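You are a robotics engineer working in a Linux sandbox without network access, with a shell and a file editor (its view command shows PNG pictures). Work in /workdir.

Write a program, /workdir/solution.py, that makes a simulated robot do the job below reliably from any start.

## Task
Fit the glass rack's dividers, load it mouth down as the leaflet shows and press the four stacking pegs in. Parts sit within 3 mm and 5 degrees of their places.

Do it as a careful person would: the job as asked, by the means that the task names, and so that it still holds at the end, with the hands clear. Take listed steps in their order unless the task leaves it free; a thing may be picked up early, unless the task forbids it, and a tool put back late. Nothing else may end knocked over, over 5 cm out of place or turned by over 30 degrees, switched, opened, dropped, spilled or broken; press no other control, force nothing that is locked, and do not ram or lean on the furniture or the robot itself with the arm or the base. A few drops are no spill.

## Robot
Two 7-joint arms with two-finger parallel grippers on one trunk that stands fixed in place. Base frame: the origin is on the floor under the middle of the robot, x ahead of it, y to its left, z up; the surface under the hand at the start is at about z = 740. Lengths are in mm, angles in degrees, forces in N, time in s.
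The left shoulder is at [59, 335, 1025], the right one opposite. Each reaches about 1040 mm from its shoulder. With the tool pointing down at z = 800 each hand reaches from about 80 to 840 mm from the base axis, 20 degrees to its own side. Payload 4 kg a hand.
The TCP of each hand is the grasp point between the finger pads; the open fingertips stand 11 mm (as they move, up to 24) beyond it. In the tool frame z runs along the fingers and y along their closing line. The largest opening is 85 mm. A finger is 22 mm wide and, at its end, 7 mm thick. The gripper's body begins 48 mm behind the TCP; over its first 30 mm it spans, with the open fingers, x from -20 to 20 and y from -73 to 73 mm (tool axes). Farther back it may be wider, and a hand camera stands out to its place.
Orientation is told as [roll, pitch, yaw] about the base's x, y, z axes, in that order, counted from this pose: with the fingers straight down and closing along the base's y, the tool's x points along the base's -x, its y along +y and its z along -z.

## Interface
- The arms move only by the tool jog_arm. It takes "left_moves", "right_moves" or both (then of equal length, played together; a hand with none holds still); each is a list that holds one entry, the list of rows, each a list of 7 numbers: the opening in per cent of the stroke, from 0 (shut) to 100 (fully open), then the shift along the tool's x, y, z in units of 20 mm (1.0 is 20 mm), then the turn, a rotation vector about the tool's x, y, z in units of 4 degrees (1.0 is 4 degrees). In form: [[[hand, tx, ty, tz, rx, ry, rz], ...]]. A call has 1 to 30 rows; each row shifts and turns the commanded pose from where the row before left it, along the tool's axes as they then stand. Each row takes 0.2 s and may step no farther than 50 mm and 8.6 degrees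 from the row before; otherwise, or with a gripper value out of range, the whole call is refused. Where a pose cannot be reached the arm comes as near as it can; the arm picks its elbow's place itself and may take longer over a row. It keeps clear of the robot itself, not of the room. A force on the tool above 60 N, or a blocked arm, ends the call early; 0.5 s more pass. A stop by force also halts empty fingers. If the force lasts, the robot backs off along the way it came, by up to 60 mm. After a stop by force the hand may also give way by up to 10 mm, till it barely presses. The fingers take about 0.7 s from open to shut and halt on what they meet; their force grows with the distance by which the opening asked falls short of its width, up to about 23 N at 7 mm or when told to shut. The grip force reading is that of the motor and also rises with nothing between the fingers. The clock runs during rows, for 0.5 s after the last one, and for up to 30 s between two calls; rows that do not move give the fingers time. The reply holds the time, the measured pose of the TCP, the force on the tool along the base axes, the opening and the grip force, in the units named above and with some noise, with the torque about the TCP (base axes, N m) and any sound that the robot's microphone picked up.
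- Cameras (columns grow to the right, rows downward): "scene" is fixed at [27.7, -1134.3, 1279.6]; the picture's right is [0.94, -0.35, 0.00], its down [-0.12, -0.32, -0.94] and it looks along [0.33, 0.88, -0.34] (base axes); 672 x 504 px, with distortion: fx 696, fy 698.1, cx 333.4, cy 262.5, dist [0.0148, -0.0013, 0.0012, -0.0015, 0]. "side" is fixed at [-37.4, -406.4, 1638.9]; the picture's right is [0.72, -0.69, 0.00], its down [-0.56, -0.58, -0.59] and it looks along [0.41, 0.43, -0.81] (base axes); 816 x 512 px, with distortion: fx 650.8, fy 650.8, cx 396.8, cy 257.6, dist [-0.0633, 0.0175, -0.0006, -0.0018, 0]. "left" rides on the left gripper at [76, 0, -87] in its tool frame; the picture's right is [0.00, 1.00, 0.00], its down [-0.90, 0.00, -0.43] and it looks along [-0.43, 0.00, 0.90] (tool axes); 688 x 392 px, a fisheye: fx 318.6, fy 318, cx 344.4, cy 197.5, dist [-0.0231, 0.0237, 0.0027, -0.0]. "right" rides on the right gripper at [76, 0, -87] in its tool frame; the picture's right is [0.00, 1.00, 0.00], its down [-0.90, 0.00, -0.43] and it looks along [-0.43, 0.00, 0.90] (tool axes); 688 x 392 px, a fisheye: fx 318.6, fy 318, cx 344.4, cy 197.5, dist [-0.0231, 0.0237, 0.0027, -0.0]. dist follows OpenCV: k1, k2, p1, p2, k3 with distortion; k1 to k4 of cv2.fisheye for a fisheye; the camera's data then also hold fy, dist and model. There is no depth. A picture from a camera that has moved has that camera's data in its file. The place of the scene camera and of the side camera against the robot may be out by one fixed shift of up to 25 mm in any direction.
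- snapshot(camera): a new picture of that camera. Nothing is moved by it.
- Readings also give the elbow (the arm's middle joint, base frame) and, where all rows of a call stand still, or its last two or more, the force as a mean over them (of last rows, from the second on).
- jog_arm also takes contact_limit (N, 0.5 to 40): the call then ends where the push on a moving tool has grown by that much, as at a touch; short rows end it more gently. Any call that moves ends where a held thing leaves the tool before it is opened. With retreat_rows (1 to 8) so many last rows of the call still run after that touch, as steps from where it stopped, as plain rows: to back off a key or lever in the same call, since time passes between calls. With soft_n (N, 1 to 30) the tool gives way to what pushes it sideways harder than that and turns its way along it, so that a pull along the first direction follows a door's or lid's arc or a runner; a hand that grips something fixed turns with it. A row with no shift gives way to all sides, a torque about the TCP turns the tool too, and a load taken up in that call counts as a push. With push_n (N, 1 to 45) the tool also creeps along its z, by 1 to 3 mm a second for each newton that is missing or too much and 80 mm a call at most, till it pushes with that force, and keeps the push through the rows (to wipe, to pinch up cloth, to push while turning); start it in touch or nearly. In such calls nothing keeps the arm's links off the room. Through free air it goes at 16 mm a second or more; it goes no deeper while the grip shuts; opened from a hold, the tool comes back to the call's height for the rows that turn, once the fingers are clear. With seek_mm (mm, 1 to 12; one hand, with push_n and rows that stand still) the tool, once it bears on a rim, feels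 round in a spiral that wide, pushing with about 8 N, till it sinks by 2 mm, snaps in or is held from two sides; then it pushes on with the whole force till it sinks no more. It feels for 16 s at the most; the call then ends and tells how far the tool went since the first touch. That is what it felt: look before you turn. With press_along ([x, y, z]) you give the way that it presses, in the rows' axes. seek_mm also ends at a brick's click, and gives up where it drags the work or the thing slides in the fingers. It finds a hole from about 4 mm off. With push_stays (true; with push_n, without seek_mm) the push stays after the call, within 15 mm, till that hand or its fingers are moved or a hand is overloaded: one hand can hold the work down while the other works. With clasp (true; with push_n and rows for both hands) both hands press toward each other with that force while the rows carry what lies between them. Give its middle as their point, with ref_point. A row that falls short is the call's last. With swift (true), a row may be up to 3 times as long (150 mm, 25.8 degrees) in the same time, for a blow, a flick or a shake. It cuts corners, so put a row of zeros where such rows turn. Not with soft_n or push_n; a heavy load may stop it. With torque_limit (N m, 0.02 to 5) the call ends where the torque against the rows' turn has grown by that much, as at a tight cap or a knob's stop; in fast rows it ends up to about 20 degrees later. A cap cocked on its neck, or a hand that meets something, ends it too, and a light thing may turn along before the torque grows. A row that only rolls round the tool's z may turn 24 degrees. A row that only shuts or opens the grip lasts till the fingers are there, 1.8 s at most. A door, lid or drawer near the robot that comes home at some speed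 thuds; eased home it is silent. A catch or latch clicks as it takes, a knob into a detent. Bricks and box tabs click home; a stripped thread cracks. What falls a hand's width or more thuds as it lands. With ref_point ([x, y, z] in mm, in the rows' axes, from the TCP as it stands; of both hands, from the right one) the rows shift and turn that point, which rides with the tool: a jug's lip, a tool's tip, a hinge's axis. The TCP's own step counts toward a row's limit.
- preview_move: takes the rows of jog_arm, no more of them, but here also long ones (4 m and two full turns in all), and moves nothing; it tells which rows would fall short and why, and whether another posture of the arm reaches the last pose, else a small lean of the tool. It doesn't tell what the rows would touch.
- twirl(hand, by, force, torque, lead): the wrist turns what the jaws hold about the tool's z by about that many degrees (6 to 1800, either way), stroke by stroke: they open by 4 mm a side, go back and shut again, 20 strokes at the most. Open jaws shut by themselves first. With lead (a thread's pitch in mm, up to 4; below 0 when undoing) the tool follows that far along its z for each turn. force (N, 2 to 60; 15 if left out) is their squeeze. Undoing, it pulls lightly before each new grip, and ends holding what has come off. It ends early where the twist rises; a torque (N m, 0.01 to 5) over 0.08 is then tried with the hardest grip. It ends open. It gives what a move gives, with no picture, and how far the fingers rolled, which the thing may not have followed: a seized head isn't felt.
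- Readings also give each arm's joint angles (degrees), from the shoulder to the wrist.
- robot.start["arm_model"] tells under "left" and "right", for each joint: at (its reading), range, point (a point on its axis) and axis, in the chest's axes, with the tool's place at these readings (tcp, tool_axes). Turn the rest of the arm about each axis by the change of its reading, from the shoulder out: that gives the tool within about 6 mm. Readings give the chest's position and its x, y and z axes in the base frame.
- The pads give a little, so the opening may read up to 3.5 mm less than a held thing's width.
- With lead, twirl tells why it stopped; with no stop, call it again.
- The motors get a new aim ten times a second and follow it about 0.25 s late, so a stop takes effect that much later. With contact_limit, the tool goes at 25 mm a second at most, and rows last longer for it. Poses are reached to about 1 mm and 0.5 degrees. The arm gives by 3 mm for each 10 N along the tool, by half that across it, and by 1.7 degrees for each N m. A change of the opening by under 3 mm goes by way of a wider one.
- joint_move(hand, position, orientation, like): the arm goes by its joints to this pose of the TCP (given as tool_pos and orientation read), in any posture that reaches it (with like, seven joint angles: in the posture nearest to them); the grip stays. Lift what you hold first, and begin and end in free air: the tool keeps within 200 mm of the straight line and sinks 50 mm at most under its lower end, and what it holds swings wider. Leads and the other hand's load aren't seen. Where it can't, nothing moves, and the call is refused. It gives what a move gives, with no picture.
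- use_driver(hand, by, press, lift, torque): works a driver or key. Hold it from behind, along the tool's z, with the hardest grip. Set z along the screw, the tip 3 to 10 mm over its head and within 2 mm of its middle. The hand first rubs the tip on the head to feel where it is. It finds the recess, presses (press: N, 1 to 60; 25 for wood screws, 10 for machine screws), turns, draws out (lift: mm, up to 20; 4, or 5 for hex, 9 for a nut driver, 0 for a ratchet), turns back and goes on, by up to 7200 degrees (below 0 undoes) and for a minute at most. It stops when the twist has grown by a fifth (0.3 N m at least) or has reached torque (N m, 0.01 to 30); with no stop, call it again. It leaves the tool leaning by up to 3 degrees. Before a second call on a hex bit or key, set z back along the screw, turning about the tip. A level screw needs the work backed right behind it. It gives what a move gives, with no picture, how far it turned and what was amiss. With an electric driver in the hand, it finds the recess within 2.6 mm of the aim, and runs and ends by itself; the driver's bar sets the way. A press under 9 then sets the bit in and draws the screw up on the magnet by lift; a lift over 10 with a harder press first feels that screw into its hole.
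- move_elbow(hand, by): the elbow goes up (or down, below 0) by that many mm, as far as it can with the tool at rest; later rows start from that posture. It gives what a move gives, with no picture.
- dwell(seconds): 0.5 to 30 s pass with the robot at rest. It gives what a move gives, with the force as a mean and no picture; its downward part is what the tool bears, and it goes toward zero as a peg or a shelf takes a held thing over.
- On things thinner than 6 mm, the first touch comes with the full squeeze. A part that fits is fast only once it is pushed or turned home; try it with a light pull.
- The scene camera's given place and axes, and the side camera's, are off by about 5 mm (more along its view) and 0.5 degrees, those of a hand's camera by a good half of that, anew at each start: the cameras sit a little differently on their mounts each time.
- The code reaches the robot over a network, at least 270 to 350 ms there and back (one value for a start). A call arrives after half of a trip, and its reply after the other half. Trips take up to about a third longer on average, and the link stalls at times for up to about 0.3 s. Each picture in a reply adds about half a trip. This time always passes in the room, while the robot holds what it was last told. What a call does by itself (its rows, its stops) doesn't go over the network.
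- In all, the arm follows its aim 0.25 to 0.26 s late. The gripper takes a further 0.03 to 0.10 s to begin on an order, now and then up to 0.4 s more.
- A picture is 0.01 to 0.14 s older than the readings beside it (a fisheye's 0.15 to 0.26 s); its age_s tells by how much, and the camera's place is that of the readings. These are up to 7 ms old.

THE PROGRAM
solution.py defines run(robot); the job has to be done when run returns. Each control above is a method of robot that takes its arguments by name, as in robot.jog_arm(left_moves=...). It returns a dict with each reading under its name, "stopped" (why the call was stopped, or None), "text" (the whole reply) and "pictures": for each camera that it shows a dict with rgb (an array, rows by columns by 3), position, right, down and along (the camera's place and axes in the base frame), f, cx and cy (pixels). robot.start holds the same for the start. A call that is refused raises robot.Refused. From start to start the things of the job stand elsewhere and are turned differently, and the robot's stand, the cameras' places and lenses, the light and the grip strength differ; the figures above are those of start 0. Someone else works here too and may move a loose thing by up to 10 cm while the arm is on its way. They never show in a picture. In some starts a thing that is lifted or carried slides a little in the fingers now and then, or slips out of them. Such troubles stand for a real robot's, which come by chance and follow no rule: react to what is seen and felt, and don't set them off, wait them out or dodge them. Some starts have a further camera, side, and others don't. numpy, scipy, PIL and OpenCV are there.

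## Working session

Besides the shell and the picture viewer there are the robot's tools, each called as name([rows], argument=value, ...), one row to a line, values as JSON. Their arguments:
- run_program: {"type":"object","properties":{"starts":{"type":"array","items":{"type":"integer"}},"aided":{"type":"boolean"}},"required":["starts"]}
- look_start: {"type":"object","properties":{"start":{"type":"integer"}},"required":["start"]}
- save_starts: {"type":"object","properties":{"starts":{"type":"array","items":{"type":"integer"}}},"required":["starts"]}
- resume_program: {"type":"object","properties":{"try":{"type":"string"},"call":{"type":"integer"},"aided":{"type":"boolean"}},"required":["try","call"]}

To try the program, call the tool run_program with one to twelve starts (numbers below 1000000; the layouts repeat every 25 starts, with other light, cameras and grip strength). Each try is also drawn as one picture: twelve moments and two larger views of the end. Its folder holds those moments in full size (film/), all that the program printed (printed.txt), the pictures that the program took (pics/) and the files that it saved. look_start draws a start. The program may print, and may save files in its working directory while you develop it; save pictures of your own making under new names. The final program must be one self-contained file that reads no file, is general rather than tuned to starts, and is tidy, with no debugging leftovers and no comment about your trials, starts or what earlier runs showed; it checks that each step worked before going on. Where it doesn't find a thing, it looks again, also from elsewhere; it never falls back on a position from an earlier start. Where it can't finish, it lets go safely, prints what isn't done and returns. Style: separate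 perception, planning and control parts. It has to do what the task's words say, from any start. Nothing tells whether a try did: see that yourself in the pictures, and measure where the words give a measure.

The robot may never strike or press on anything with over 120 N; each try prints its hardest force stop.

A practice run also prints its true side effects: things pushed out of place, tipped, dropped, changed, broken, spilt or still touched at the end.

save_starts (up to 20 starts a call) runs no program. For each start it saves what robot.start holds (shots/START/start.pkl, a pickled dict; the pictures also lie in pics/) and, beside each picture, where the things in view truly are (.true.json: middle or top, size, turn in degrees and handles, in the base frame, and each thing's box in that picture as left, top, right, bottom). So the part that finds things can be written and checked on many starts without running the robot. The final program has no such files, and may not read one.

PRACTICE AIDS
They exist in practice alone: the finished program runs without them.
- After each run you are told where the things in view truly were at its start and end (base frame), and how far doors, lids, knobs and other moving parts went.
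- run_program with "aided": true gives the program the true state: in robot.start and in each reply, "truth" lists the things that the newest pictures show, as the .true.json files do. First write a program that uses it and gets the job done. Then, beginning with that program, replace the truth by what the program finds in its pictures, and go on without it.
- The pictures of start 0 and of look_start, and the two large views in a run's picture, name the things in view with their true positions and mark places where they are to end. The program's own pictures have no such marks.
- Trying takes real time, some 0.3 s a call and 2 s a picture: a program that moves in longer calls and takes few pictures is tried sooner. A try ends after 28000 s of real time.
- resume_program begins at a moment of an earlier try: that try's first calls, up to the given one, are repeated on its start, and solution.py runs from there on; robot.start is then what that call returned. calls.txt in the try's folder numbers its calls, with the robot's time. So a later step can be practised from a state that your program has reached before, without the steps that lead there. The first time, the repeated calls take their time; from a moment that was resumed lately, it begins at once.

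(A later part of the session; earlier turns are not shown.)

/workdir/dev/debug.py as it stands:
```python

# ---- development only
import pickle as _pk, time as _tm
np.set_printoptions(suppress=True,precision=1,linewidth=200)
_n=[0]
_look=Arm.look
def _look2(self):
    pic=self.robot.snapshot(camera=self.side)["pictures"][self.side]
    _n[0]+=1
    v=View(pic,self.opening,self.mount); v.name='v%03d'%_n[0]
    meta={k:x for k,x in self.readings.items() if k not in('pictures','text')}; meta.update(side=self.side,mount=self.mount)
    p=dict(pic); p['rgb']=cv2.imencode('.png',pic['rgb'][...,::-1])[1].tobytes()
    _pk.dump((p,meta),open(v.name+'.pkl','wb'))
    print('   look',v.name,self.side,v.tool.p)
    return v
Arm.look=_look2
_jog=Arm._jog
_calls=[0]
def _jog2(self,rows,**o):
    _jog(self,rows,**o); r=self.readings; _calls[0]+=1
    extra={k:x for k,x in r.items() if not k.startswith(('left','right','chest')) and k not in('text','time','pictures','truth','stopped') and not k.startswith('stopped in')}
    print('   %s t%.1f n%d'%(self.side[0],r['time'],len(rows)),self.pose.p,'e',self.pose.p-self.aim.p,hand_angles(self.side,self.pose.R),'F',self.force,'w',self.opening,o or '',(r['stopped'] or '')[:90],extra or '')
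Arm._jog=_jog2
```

```bash
cd /workdir; ls runs; grep MOUNT runs/0{07,08,09,1*}_*/printed.txt 2>/dev/null | cut -c6-; head -12 runs/007*/printed.txt
```

```text
001_start0
003_start1
004_start1
005_start1
006_start1
007_start0
007_start11
007_start27
007_start31
007_start32
007_start35
007_start4
007_start8
007_start0/printed.txt:MOUNT left [3.17, 8.64, -16.7, -0.14, -0.16, 0.05] [416.12, -10.63, 752.75] 83.28 0.31
007_start0/printed.txt:MOUNT right [1.72, -1.44, -3.19, -0.24, 0.39, -0.16] [418.9, -8.82, 738.85] 83.45 0.86
007_start11/printed.txt:MOUNT left [0.67, -1.81, 5.68, -0.19, 0.22, 0.26] [516.93, 14.19, 739.37] -178.76 0.87
007_start11/printed.txt:MOUNT right [-0.1, -4.34, -4.04, -0.08, 0.06, 0.06] [516.94, 13.64, 738.65] -178.87 0.82
007_start27/printed.txt:MOUNT left [-1.34, 1.16, 1.15, -0.06, 0.29, -0.35] [515.22, 24.74, 739.59] 0.53 0.87
007_start27/printed.txt:MOUNT right [-2.29, 3.32, -0.76, -0.12, 0.21, 0.13] [511.82, 21.55, 740.6] 0.39 0.55
007_start31/printed.txt:MOUNT left [0.96, 0.42, -2.96, -0.14, -0.06, -0.0] [521.13, 43.69, 739.99] -1.03 0.77
007_start31/printed.txt:MOUNT right [2.46, 1.51, 3.95, -0.09, -0.15, -0.02] [521.42, 43.8, 737.85] -1.04 0.85
007_start32/printed.txt:MOUNT left [-1.85, -2.39, 0.95, -0.03, 0.15, -0.03] [431.96, -46.38, 739.46] 11.3 0.84
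007_start32/printed.txt:MOUNT right [-1.28, -1.15, 1.69, -0.08, -0.09, -0.01] [432.07, -46.11, 738.71] 11.19 0.87
007_start35/printed.txt:MOUNT left [1.28, 5.47, -15.14, -0.01, -0.03, 0.52] [502.33, -7.32, 752.59] -9.38 0.65
007_start35/printed.txt:MOUNT right [-1.9, 1.69, 2.25, -0.62, -0.11, 0.09] [505.86, -4.37, 738.32] -8.93 0.8
007_start4/printed.txt:MOUNT left [-11.45, -3.0, -13.48, -1.78, 2.97, -0.96] [564.99, -98.03, 750.36] 12.63 0.23
007_start4/printed.txt:MOUNT right [3.29, 5.68, -3.7, 0.39, -0.9, 0.01] [566.47, -97.45, 740.21] 9.72 0.61
007_start8/printed.txt:MOUNT left [3.18, -1.53, 1.66, -0.32, -0.2, 0.64] [463.08, 97.52, 740.79] 168.64 0.83
007_start8/printed.txt:MOUNT right [-1.75, 2.34, -1.92, -0.22, 0.3, 0.07] [459.54, 95.32, 740.61] 169.19 0.55
==> runs/007_start0/printed.txt <==
   r t1.9 n6 [ 418.  -450.1 1040.1] e [-2.  -0.1  0.1] [ 0.1 -0.1  0.1] F [-0.5 -0.5 -0.1] w 85.4   
   look v001 right [ 418.2 -450.2 1039. ]
   l t4.3 n5 [ 419.5   58.8 1039.2] e [-0.5 -1.2 -0.8] [ 0.1 -0.1  0.1] F [-0.1  0.2 -0.6] w 85.1   
   look v002 left [ 419.3   58.9 1039. ]
[416.4 -11.5 740. ] 84.99999999999999
   l t7.2 n4 [431.2 -12.5 929.6] e [-0.2 -1.  -0.4] [0.1 0.1 0. ] F [ 0.9 -0.6 -0.8] w 85.1   
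   look v003 left [431.  -12.6 929.9]
   l t11.0 n12 [416.7   3.9 930.9] e [0.3 0.4 0.9] [ 0.1  0.1 90. ] F [-0.4  0.2  0.5] w 85.1   
   look v004 left [417.1   3.4 931.2]
   l t14.9 n12 [401.3  -1.2 930.3] e [-0.1  0.3  0.3] [  0.3   0.1 179.7] F [ 0.1 -0.9  0.3] w 85.1   
   look v005 left [401.8  -1.4 930.4]
   l t18.9 n13 [432.3  -1.9 899.9] e [ 0.9 -0.4 -0.1] [  0.1 -25.1  90. ] F [ 1.2 -0.2  0. ] w 85.1   

==> runs/007_start11/printed.txt <==
   r t2.8 n9 [ 418.3 -451.4 1039. ] e [-1.7 -1.4 -1. ] [0.1 0.  0. ] F [-0.7  0.  -0.1] w 85.2   
   look v001 right [ 418.1 -451.7 1038. ]
   l t5.0 n4 [ 420.    59.8 1041.2] e [ 0.  -0.2  1.2] [0.1 0.  0. ] F [ 0.3  0.  -0.1] w 85.3   
   look v002 left [ 419.8   59.6 1041.5]
[517.8   9.3 740. ] -179.0
   l t8.3 n5 [534.7   9.8 930.9] e [1.9 0.5 0.9] [0. 0. 0.] F [-0.2 -0.1  0.1] w 85.3   
   look v003 left [534.9   9.4 931.2]
   l t12.2 n12 [516.7  23.6 929.7] e [-1.1 -0.7 -0.3] [ 0.   0.  90.2] F [-0.2  1.1 -0.6] w 85.3   
   look v004 left [516.8  23.1 930. ]
   l t16.0 n12 [502.6  19.4 930.1] e [-0.2  0.1  0.1] [  0.2  -0.2 179.7] F [ 0.2 -0.8 -0.9] w 85.3   
   look v005 left [502.9  18.9 930.3]
   l t20.1 n13 [533.1  19.7 900.3] e [0.3 0.4 0.3] [ -0.1 -25.2  90. ] F [-0.2 -0.4  0.6] w 85.3   

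==> runs/007_start27/printed.txt <==
   r t1.9 n6 [ 417.9 -450.6 1040.2] e [-2.1 -0.6  0.2] [ 0.1 -0.1  0. ] F [-0.5  0.6 -0.1] w 85.4   
   look v001 right [ 417.5 -449.9 1038.9]
   l t4.3 n4 [ 418.9   59.  1039.7] e [-1.1 -1.  -0.3] [0. 0. 0.] F [ 0.9 -0.4 -0.1] w 85.1   
   look v002 left [ 418.2   59.5 1039.8]
[511.6  21.2 740. ] 1.0
   l t7.5 n5 [526.1  19.8 928.3] e [-0.5 -1.4 -1.7] [0.  0.1 0. ] F [-0.4 -0.7  0.6] w 85.1   
   look v003 left [525.2  20.2 928.7]
   l t11.2 n12 [512.4  36.2 931.1] e [0.8 0.  1.1] [ 0.2  0.1 90.1] F [0.2 0.3 0.7] w 85.1   
   look v004 left [512.2  36.3 931.3]
   l t15.0 n12 [496.9  31.5 930.8] e [0.3 0.3 0.8] [  0.1   0.1 179.9] F [ 0.3  0.5 -0.3] w 85.1   
   look v005 left [496.9  31.9 931.2]
   l t19.0 n13 [527.1  31.2 900.6] e [0.5 0.  0.6] [ -0.1 -25.   90.1] F [-0.3 -0.3 -0.2] w 85.1   

==> runs/007_start31/printed.txt <==
   r t3.2 n8 [ 420.5 -450.1 1040.5] e [ 0.5 -0.1  0.5] [0.  0.  0.1] F [-0.1  0.2  0.3] w 85.4   
   look v001 right [ 420.4 -449.5 1039.6]
   l t5.5 n5 [ 419.    58.  1038.6] e [-1.  -2.  -1.4] [ 0.1 -0.1  0.1] F [ 1.3 -0.3  0.1] w 85.5   
   look v002 left [ 418.8   58.5 1039.1]
[516.7  42.8 740. ] -1.0
   l t8.4 n5 [533.3  44.8 929.7] e [ 1.6  2.  -0.3] [0. 0. 0.] F [ 0.1  0.3 -0.4] w 85.5   
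   look v003 left [532.8  45.  930.4]
   l t12.0 n12 [516.7  57.9 930.2] e [-0.   0.1  0.2] [ 0.   0.1 90. ] F [0.2 0.9 0.1] w 85.5   
   look v004 left [516.6  57.7 930.3]
   l t15.7 n12 [501.9  51.9 930.7] e [ 0.2 -0.9  0.7] [  0.2   0.1 179.7] F [ 0.   0.5 -0.8] w 85.5   
   look v005 left [502.1  52.4 930.7]
   l t19.6 n13 [532.3  52.3 901. ] e [ 0.6 -0.5  1. ] [  0.1 -25.1  89.8] F [ 0.3 -0.2 -0.5] w 85.5   

==> runs/007_start32/printed.txt <==
   r t2.9 n7 [ 420.9 -450.  1038.1] e [ 0.9  0.  -1.9] [0. 0. 0.] F [-0.1 -0.3 -0.1] w 85.2   
   look v001 right [ 420.8 -449.5 1036.7]
   l t5.2 n4 [ 420.    59.6 1039.7] e [ 0.  -0.4 -0.3] [0. 0. 0.] F [-0.3  0.7  0. ] w 85.4   
   look v002 left [ 420.4   60.1 1039.9]
[432.3 -45.2 740. ] 10.999999999999998
   l t8.3 n5 [447.1 -45.6 928.1] e [-0.2 -0.4 -1.9] [0.1 0.  0. ] F [-0.2  0.4  0.6] w 85.4   
   look v003 left [446.8 -45.1 928.4]
   l t12.1 n12 [432.8 -30.3 930.9] e [ 0.5 -0.1  0.9] [-0.1  0.  90.2] F [0.5 0.1 0.1] w 85.4   
   look v004 left [432.7 -30.3 930.8]
   l t15.8 n12 [416.9 -34.9 931.3] e [-0.4  0.3  1.3] [  0.1   0.  179.8] F [ 0.7  0.6 -0.1] w 85.4   
   look v005 left [417.3 -34.5 931.5]
   l t19.8 n13 [447.5 -34.6 900.2] e [0.2 0.6 0.2] [  0.2 -25.   89.8] F [0.2 0.5 0.1] w 85.4   

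==> runs/007_start35/printed.txt <==
   r t2.0 n6 [ 420.  -450.6 1039.2] e [ 0.  -0.6 -0.8] [ 0.1 -0.1  0. ] F [-0.1  0.4 -0.9] w 85.5   
   look v001 right [ 418.9 -451.2 1037.3]
   l t4.3 n4 [ 418.1   58.4 1040.7] e [-1.9 -1.6  0.7] [0.1 0.  0.1] F [0.  0.6 0.7] w 85.1   
   look v002 left [ 417.7   58.7 1041.1]
[502.2  -7.  740. ] -9.0
   l t7.4 n5 [518.5  -7.8 927.2] e [ 1.3 -0.8 -2.8] [0.1 0.1 0.1] F [-0.6  0.1 -0.5] w 85.1   
   look v003 left [517.9  -7.9 927.7]
   l t11.2 n12 [503.    7.6 930.6] e [ 0.8 -0.4  0.6] [ 0.1  0.1 89.8] F [0.1 0.8 0.8] w 85.1   
   look v004 left [502.6   6.9 930.7]
   l t15.2 n12 [486.9   3.1 930. ] e [-0.3  0.1  0. ] [  0.1   0.  180.1] F [ 0.   0.  -0.1] w 85.1   
   look v005 left [486.7   3.1 930.7]
   l t19.2 n13 [517.1   3.3 901. ] e [-0.1  0.3  1. ] [ -0.1 -24.9  89.7] F [ 1.1 -0.4  0.9] w 85.1   

==> runs/007_start4/printed.txt <==
   r t1.7 n4 [ 420.3 -452.6 1040.9] e [ 0.3 -2.6  0.9] [0. 0. 0.] F [-0.6  0.2 -0.4] w 85.1   
   look v001 right [ 420.  -452.  1039.9]
   l t3.8 n3 [ 418.8   58.8 1038.2] e [-1.2 -1.2 -1.8] [0.  0.1 0. ] F [ 0.  -0.5 -0.3] w 85.3   
   look v002 left [ 418.5   59.  1039.3]
[ 561.4 -101.6  740. ] 10.999999999999998
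   l t7.7 n7 [ 576.1 -103.   930.4] e [-0.3 -1.4  0.4] [0. 0. 0.] F [ 0.2 -0.4 -0.3] w 85.3   
   look v003 left [ 575.8 -102.5  930.9]
   l t11.5 n12 [562.3 -85.7 930.5] e [0.9 0.9 0.5] [ 0.   0.1 89.9] F [ 0.4 -0.7  0.1] w 85.3   
   look v004 left [562.3 -85.6 930.5]
   l t15.3 n12 [547.  -92.1 931.6] e [ 0.6 -0.5  1.6] [  0.1   0.2 180.2] F [ 1.1 -0.5  0.6] w 85.3   
   look v005 left [547.1 -91.9 932.1]
   l t18.1 n13 [558.9 -91.9 919.3] e [-17.5  -0.3  19.3] [  0.1 -10.1 142.9] F [-0.3  0.1 -0.4] w 85.3   

==> runs/007_start8/printed.txt <==
   r t3.6 n9 [ 420.5 -449.4 1037.9] e [ 0.5  0.6 -2.1] [0. 0. 0.] F [-0.6 -0.9  0.3] w 85.5   
   look v001 right [ 420.5 -448.8 1036.1]
   l t6.3 n7 [ 417.9   57.4 1039.5] e [-2.1 -2.6 -0.5] [0.1 0.  0. ] F [ 0.9 -0.6 -0.4] w 85.2   
   look v002 left [ 417.9   58.5 1040. ]
[461.8  92.4 740. ] 169.0
   l t9.0 n4 [479.2  91.8 929.1] e [ 2.4 -0.6 -0.9] [-0.   0.1  0.1] F [-0.6 -0.3 -1.1] w 85.2   
   look v003 left [478.7  92.  929.5]
   l t12.7 n12 [461.5 108.2 930. ] e [-0.3  0.8  0. ] [ 0.1 -0.1 90.2] F [ 0.2 -0.4  0. ] w 85.2   
   look v004 left [461.4 108.7 930.7]
   l t16.4 n12 [447.  103.9 929.6] e [ 0.2  1.5 -0.4] [  0.3   0.  179.8] F [-0.5  0.1  0.3] w 85.2   
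   look v005 left [447.7 103.9 930.1]
   l t19.4 n13 [464.  103.9 912.5] e [-12.8   1.5  12.5] [  0.4 -14.7 126.8] F [ 0.   0.7 -0.2] w 85.2   
```

```bash
cd /workdir && ls -la . src dev runs | head -100 && cat dev/build.sh
```

```text
.:
total 60
drwxr-xr-x  8 agent agent  4096 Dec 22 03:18 .
drwxr-xr-x 22 root  root   4096 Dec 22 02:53 ..
drwxr-xr-x  2 agent agent  4096 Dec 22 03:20 dev
drwxr-xr-x  2 agent agent  4096 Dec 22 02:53 pics
drwxr-xr-x 15 agent agent  4096 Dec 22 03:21 runs
drwxr-xr-x 14 agent agent  4096 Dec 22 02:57 shots
-rw-r--r--  1 agent agent 24458 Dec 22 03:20 solution.py
drwxr-xr-x  2 agent agent  4096 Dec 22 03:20 src
drwxr-xr-x  3 agent agent  4096 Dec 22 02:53 start0

dev:
total 52
drwxr-xr-x 2 agent agent 4096 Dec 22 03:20 .
drwxr-xr-x 8 agent agent 4096 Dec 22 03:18 ..
-rwxr-xr-x 1 agent agent  285 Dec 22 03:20 build.sh
-rw-r--r-- 1 agent agent 2602 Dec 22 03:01 cam.py
-rw-r--r-- 1 agent agent 1146 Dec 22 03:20 debug.py
-rw-r--r-- 1 agent agent  762 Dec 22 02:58 e1.py
-rw-r--r-- 1 agent agent 1616 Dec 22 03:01 e2.py
-rw-r--r-- 1 agent agent 1953 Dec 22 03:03 e3.py
-rw-r--r-- 1 agent agent 1403 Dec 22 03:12 e4.py
-rw-r--r-- 1 agent agent 1140 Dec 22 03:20 e5.py
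-rw-r--r-- 1 agent agent 2428 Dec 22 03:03 lib0.py
-rw-r--r-- 1 agent agent 1415 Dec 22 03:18 load.py
-rw-r--r-- 1 agent agent  835 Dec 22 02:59 mont.py

runs:
total 60
drwxr-xr-x 15 agent agent 4096 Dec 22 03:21 .
drwxr-xr-x  8 agent agent 4096 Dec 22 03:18 ..
drwxr-xr-x  3 agent agent 4096 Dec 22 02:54 001_start0
drwxr-xr-x  4 agent agent 4096 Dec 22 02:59 003_start1
drwxr-xr-x  4 agent agent 4096 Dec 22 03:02 004_start1
drwxr-xr-x  4 agent agent 4096 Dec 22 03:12 005_start1
drwxr-xr-x  4 agent agent 4096 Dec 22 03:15 006_start1
drwxr-xr-x  4 agent agent 4096 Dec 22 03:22 007_start0
drwxr-xr-x  4 agent agent 4096 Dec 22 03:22 007_start11
drwxr-xr-x  4 agent agent 4096 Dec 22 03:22 007_start27
drwxr-xr-x  4 agent agent 4096 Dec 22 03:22 007_start31
drwxr-xr-x  4 agent agent 4096 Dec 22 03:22 007_start32
drwxr-xr-x  4 agent agent 4096 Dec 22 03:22 007_start35
drwxr-xr-x  4 agent agent 4096 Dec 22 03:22 007_start4
drwxr-xr-x  4 agent agent 4096 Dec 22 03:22 007_start8

src:
total 40
drwxr-xr-x 2 agent agent 4096 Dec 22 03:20 .
drwxr-xr-x 8 agent agent 4096 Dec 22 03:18 ..
-rw-r--r-- 1 agent agent 4761 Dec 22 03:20 00_head.py
-rw-r--r-- 1 agent agent 5362 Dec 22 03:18 10_camera.py
-rw-r--r-- 1 agent agent 7075 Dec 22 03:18 20_rack.py
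-rw-r--r-- 1 agent agent 1254 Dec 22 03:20 50_plan.py
-rw-r--r-- 1 agent agent 3720 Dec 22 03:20 60_arm.py
#!/bin/bash
# build.sh            -> clean solution ; build.sh debug [extra.py] -> with logging
cd /workdir
if [ "$1" = debug ]; then cat src/*.py dev/debug.py $2 > solution.py; else cat src/*.py > solution.py; fi
python3 -c "import ast;ast.parse(open('/workdir/solution.py').read())"
```

```bash
cd /workdir && cat src/00_head.py src/10_camera.py
```

```text
"""Fit a glass rack's dividers, load its glasses mouth down and press its stacking pegs in.

Lengths are in mm and angles in degrees, in the robot's base frame unless a name says otherwise.
The file has four parts: what is known of the parts and the hand, perception, planning, control.
"""
import itertools
from dataclasses import dataclass, field

import cv2
import numpy as np
from scipy.optimize import least_squares
from scipy.spatial.transform import Rotation

# ======================================================================================
# The parts, the hand and small geometric helpers
# ======================================================================================

TABLE = 740.0
TRAY = 4.0

# The rack's own frame: the origin is under its middle, x points away from the red tag, z up.
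RACK_INNER = 97.7
RACK_OUTER = 104.2
RACK_FLOOR = 6.0
RACK_WALL = 60.1
RACK_TOP = 60.3
RACK_HALF = 118.2
POST = 108.0
POST_HOLE = 5.1
GUIDE = 33.0
CELL = 66.0
TAG_HALF = 40.0

DIVIDER_LENGTH = 193.0
DIVIDER_THICK = 3.2
DIVIDER_HEIGHT = 54.0

# Outlines of the round parts as (height over the lower end, radius); glasses stand mouth down.
OUTLINE = {
    "clear": ((0.0, 26.0), (88.0, 21.0)),
    "green": ((0.0, 27.0), (82.0, 20.5)),
    "brass": ((0.0, 24.5), (76.0, 22.0)),
    "peg": ((0.0, 4.8), (14.0, 4.8), (14.0, 9.5), (51.0, 9.5), (55.0, 6.0)),
}
PIN = 14.0

GLASSES = ("clear", "green", "brass")
DIVIDERS = ("blue", "yellow")

EX, EY, EZ = np.eye(3)
TOOL_DOWN = np.diag([-1.0, 1.0, -1.0])
CAMERA_ON_TOOL = np.array([76.0, 0.0, -87.0])
STROKE = 85.0


def unit(v):
    v = np.asarray(v, float)
    return v / np.maximum(np.linalg.norm(v, axis=-1, keepdims=True), 1e-12)


def turn(axis, degrees):
    return Rotation.from_rotvec(unit(axis) * degrees, degrees=True).as_matrix()


def from_rotvec(degrees):
    return Rotation.from_rotvec(degrees, degrees=True).as_matrix()


def to_rotvec(matrix):
    return Rotation.from_matrix(matrix).as_rotvec(degrees=True)


def wrap(degrees, period=360.0):
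    return (degrees + period / 2) % period - period / 2


def heading(v):
    return float(np.degrees(np.arctan2(v[1], v[0])))


def angle_between(a, b):
    return float(np.degrees(np.arccos(np.clip(unit(a) @ unit(b), -1, 1))))


def tool_axes(yaw, lean=0.0):
    """The tool pointing down, turned by yaw; with lean its fingers tip away from its camera."""
    return turn(EZ, yaw) @ turn(EY, -lean) @ TOOL_DOWN


def axes_around(z):
    """Some right-handed axes whose third one is z."""
    z = unit(z)
    x = unit(np.cross(EY if abs(z[1]) < 0.9 else EX, z))
    return np.column_stack([x, np.cross(z, x), z])


@dataclass
class Pose:
    p: np.ndarray
    R: np.ndarray

    def __matmul__(self, other):
        return Pose(self.p + self.R @ other.p, self.R @ other.R)

    def inverse(self):
        return Pose(-self.R.T @ self.p, self.R.T)

    def apply(self, points):
        return np.asarray(points, float) @ self.R.T + self.p

    def local(self, points):
        return (np.asarray(points, float) - self.p) @ self.R

    def shifted(self, by):
        return Pose(self.p + np.asarray(by, float), self.R)

    @property
    def yaw(self):
        return heading(self.R[:, 0])


def level_pose(x, y, z, yaw):
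    return Pose(np.array([x, y, z], float), turn(EZ, yaw))


def box_corners(xs, ys, zs):
    return np.array(list(itertools.product(xs, ys, zs)), float)


def finger_joint(opening):
    """Where a finger's inner joint stands in the tool's y and z at this opening."""
    y = opening / 2 + 7.5
    return y, -77.5 + np.sqrt(57.5 ** 2 - (y - 13.2) ** 2)


def fingertip(opening):
    """How far the fingertips stand beyond the TCP at this opening."""
    return finger_joint(opening)[1] + 44.5


def finger_parts(opening):
    """The corners of the convex pieces of both fingers and the palm, in the tool's frame."""
    y, z = finger_joint(opening)
    gap = opening / 2
    swing = np.radians(38.4 - 45.8 * opening / STROKE)
    crank = 30.6 + 31.8 * np.cos(swing), -83.5 + 31.8 * np.sin(swing)

    def link(half, a, b, radius=6.0):
        return np.vstack([box_corners((-half, half), (c[0] - radius, c[0] + radius),
                                      (c[1] - radius, c[1] + radius)) for c in (a, b)])

    finger = [box_corners((-11, 11), (gap, gap + 7), (z + 7, z + 44.5)),
              np.vstack([box_corners((-8, 8), (gap + 7, gap + 13), (z + 37,)),
                         box_corners((-8, 8), (gap + 7, gap + 17), (z + 5,))]),
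              link(13.5, (y, z), (y + 18, z - 6.5)),
              link(19.5, (13.2, -77.5), (y, z)),
              link(8.0, crank, (y + 18, z - 6.5))]
    palm = box_corners((-20, 20), (-42, 42), (-95, -68))
    return finger + [part * [1, -1, 1] for part in finger] + [palm]


# ======================================================================================
# Perception
# ======================================================================================

class View:
    """One picture of a hand's fisheye camera, with the camera's place and what hides the scene."""

    def __init__(self, picture, opening, mount):
        self.rgb = np.ascontiguousarray(picture["rgb"])
        u, _, vt = np.linalg.svd(np.array([picture[k] for k in ("right", "down", "along")], float).T)
        self.told = Pose(np.array(picture["position"], float), u @ vt)
        self.focal = np.array([picture["f"], picture.get("fy", picture["f"])], float)
        self.centre = np.array([picture["cx"], picture["cy"]], float)
        self.lens = np.array(picture["dist"], float)
        self.tool = self.told @ Pose(CAMERA_ON_TOOL, turn(EY, -25.45) @ turn(EZ, 90)).inverse()
        self.set_mount(mount)
        self.grey = self.rgb.astype(np.float32).mean(axis=2)
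        self.clear = self._clear_of_hand(opening)

    def set_mount(self, mount):
        """mount: the camera's true shift and turn against the place that the robot tells."""
        self.pose = self.told @ Pose(np.array(mount[:3]), from_rotvec(mount[3:]))

    def _bend(self, theta):
        t2, k = theta * theta, self.lens
        return 1 + t2 * (k[0] + t2 * (k[1] + t2 * (k[2] + t2 * k[3])))

    def project(self, points):
        q = self.pose.local(points)
        r = np.maximum(np.hypot(q[..., 0], q[..., 1]), 1e-9)
        theta = np.arctan2(r, q[..., 2])
        return q[..., :2] * (theta * self._bend(theta) / r)[..., None] * self.focal + self.centre

    def rays(self, pixels):
        m = (np.asarray(pixels, float) - self.centre) / self.focal
        bent = np.maximum(np.hypot(m[..., 0], m[..., 1]), 1e-9)
        theta = bent
        for _ in range(6):
            theta = bent / self._bend(theta)
        q = np.concatenate([m * (np.sin(theta) / bent)[..., None], np.cos(theta)[..., None]], -1)
        return q @ self.pose.R.T

    def on_level(self, pixels, z):
        d = self.rays(pixels)
        return self.pose.p + d * ((z - self.pose.p[2]) / np.minimum(d[..., 2], -1e-3))[..., None]

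    def cover(self, solids, grow=0):
        """The mask of the pixels that these convex solids, each given by points, cover."""
        mask = np.zeros(self.rgb.shape[:2], np.uint8)
        for points in solids:
            if self.pose.local(points)[:, 2].min() > 1.0:
                hull = cv2.convexHull(np.round(self.project(points) * 8).astype(np.int32))
                cv2.fillConvexPoly(mask, hull, 1, shift=3)
        return cv2.dilate(mask, np.ones((2 * grow + 1,) * 2, np.uint8)) if grow else mask

    def _clear_of_hand(self, opening):
        hidden = self.cover([self.tool.apply(part) for part in finger_parts(opening)], grow=5)
        rows, cols = np.indices(hidden.shape)
        hidden[np.hypot(cols - self.centre[0], rows - self.centre[1]) > 338] = 1
        hidden[:2] = hidden[-2:] = 1
        return (1 - hidden).astype(np.float32)

    @staticmethod
    def sample(image, pixels):
        flat = np.asarray(pixels, np.float32).reshape(-1, 2)
        count, width = len(flat), 1024
        flat = np.vstack([flat, np.zeros((width - count % width, 2), np.float32)])
        values = cv2.remap(image, flat.reshape(-1, width, 2), None, cv2.INTER_LINEAR)
        return values.reshape(-1, *image.shape[2:])[:count].reshape(np.shape(pixels)[:-1] + image.shape[2:])

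    def sees(self, points):
        return self.sample(self.clear, self.project(points)) > 0.99

    def normals(self, points, tangents, outward):
        """Pixels of edge points and the edges' normals in the picture, signed as outward."""
        pixels = self.project(points)
        along = unit(self.project(points + 0.5 * tangents) - pixels)
        normal = along[:, ::-1] * [1, -1]
        side = np.sum((self.project(points + 0.5 * outward) - pixels) * normal, axis=1)
        return pixels, normal * np.where(side < 0, -1, 1)[:, None]

    def edge_offsets(self, image, pixels, normals, reach, sign, least):
        """Searches along the normals for the nearest clear step of the image.

        sign is -1 where the image must fall along the normal, 1 where rise, 0 for either.
        Gives each step's offset in pixels and whether there is one.
        """
        steps = np.arange(-reach - 1.5, reach + 1.6, 0.5)
        line = pixels[:, None] + steps[None, :, None] * normals[:, None]
        beside = normals[:, None, ::-1] * [1, -1]
        profile = sum(self.sample(image, line + k * beside) for k in (-1, 0, 1)) / 3
        slope = profile[:, 4:] - profile[:, :-4]
        sign = np.broadcast_to(sign, len(pixels))[:, None]
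        slope = np.where(sign == 0, np.abs(slope), slope * sign)
        mid = slope[:, 1:-1]
        peak = (mid >= slope[:, :-2]) & (mid > slope[:, 2:]) & (mid > least)
        merit = peak * np.sqrt(np.maximum(mid, 0)) * np.exp(-0.5 * (steps[3:-3] / (0.7 * reach)) ** 2)
        best, rows = merit.argmax(axis=1), np.arange(len(pixels))
        a, b, c = (slope[rows, best + k] for k in range(3))
        offset = steps[3:-3][best] + 0.25 * (a - c) / np.minimum(a - 2 * b + c, -1e-9)
        free = self.sample(self.clear, line[:, [0, len(steps) // 2, -1]]).min(axis=1) > 0.99
        return offset, (merit[rows, best] > 0) & free
```

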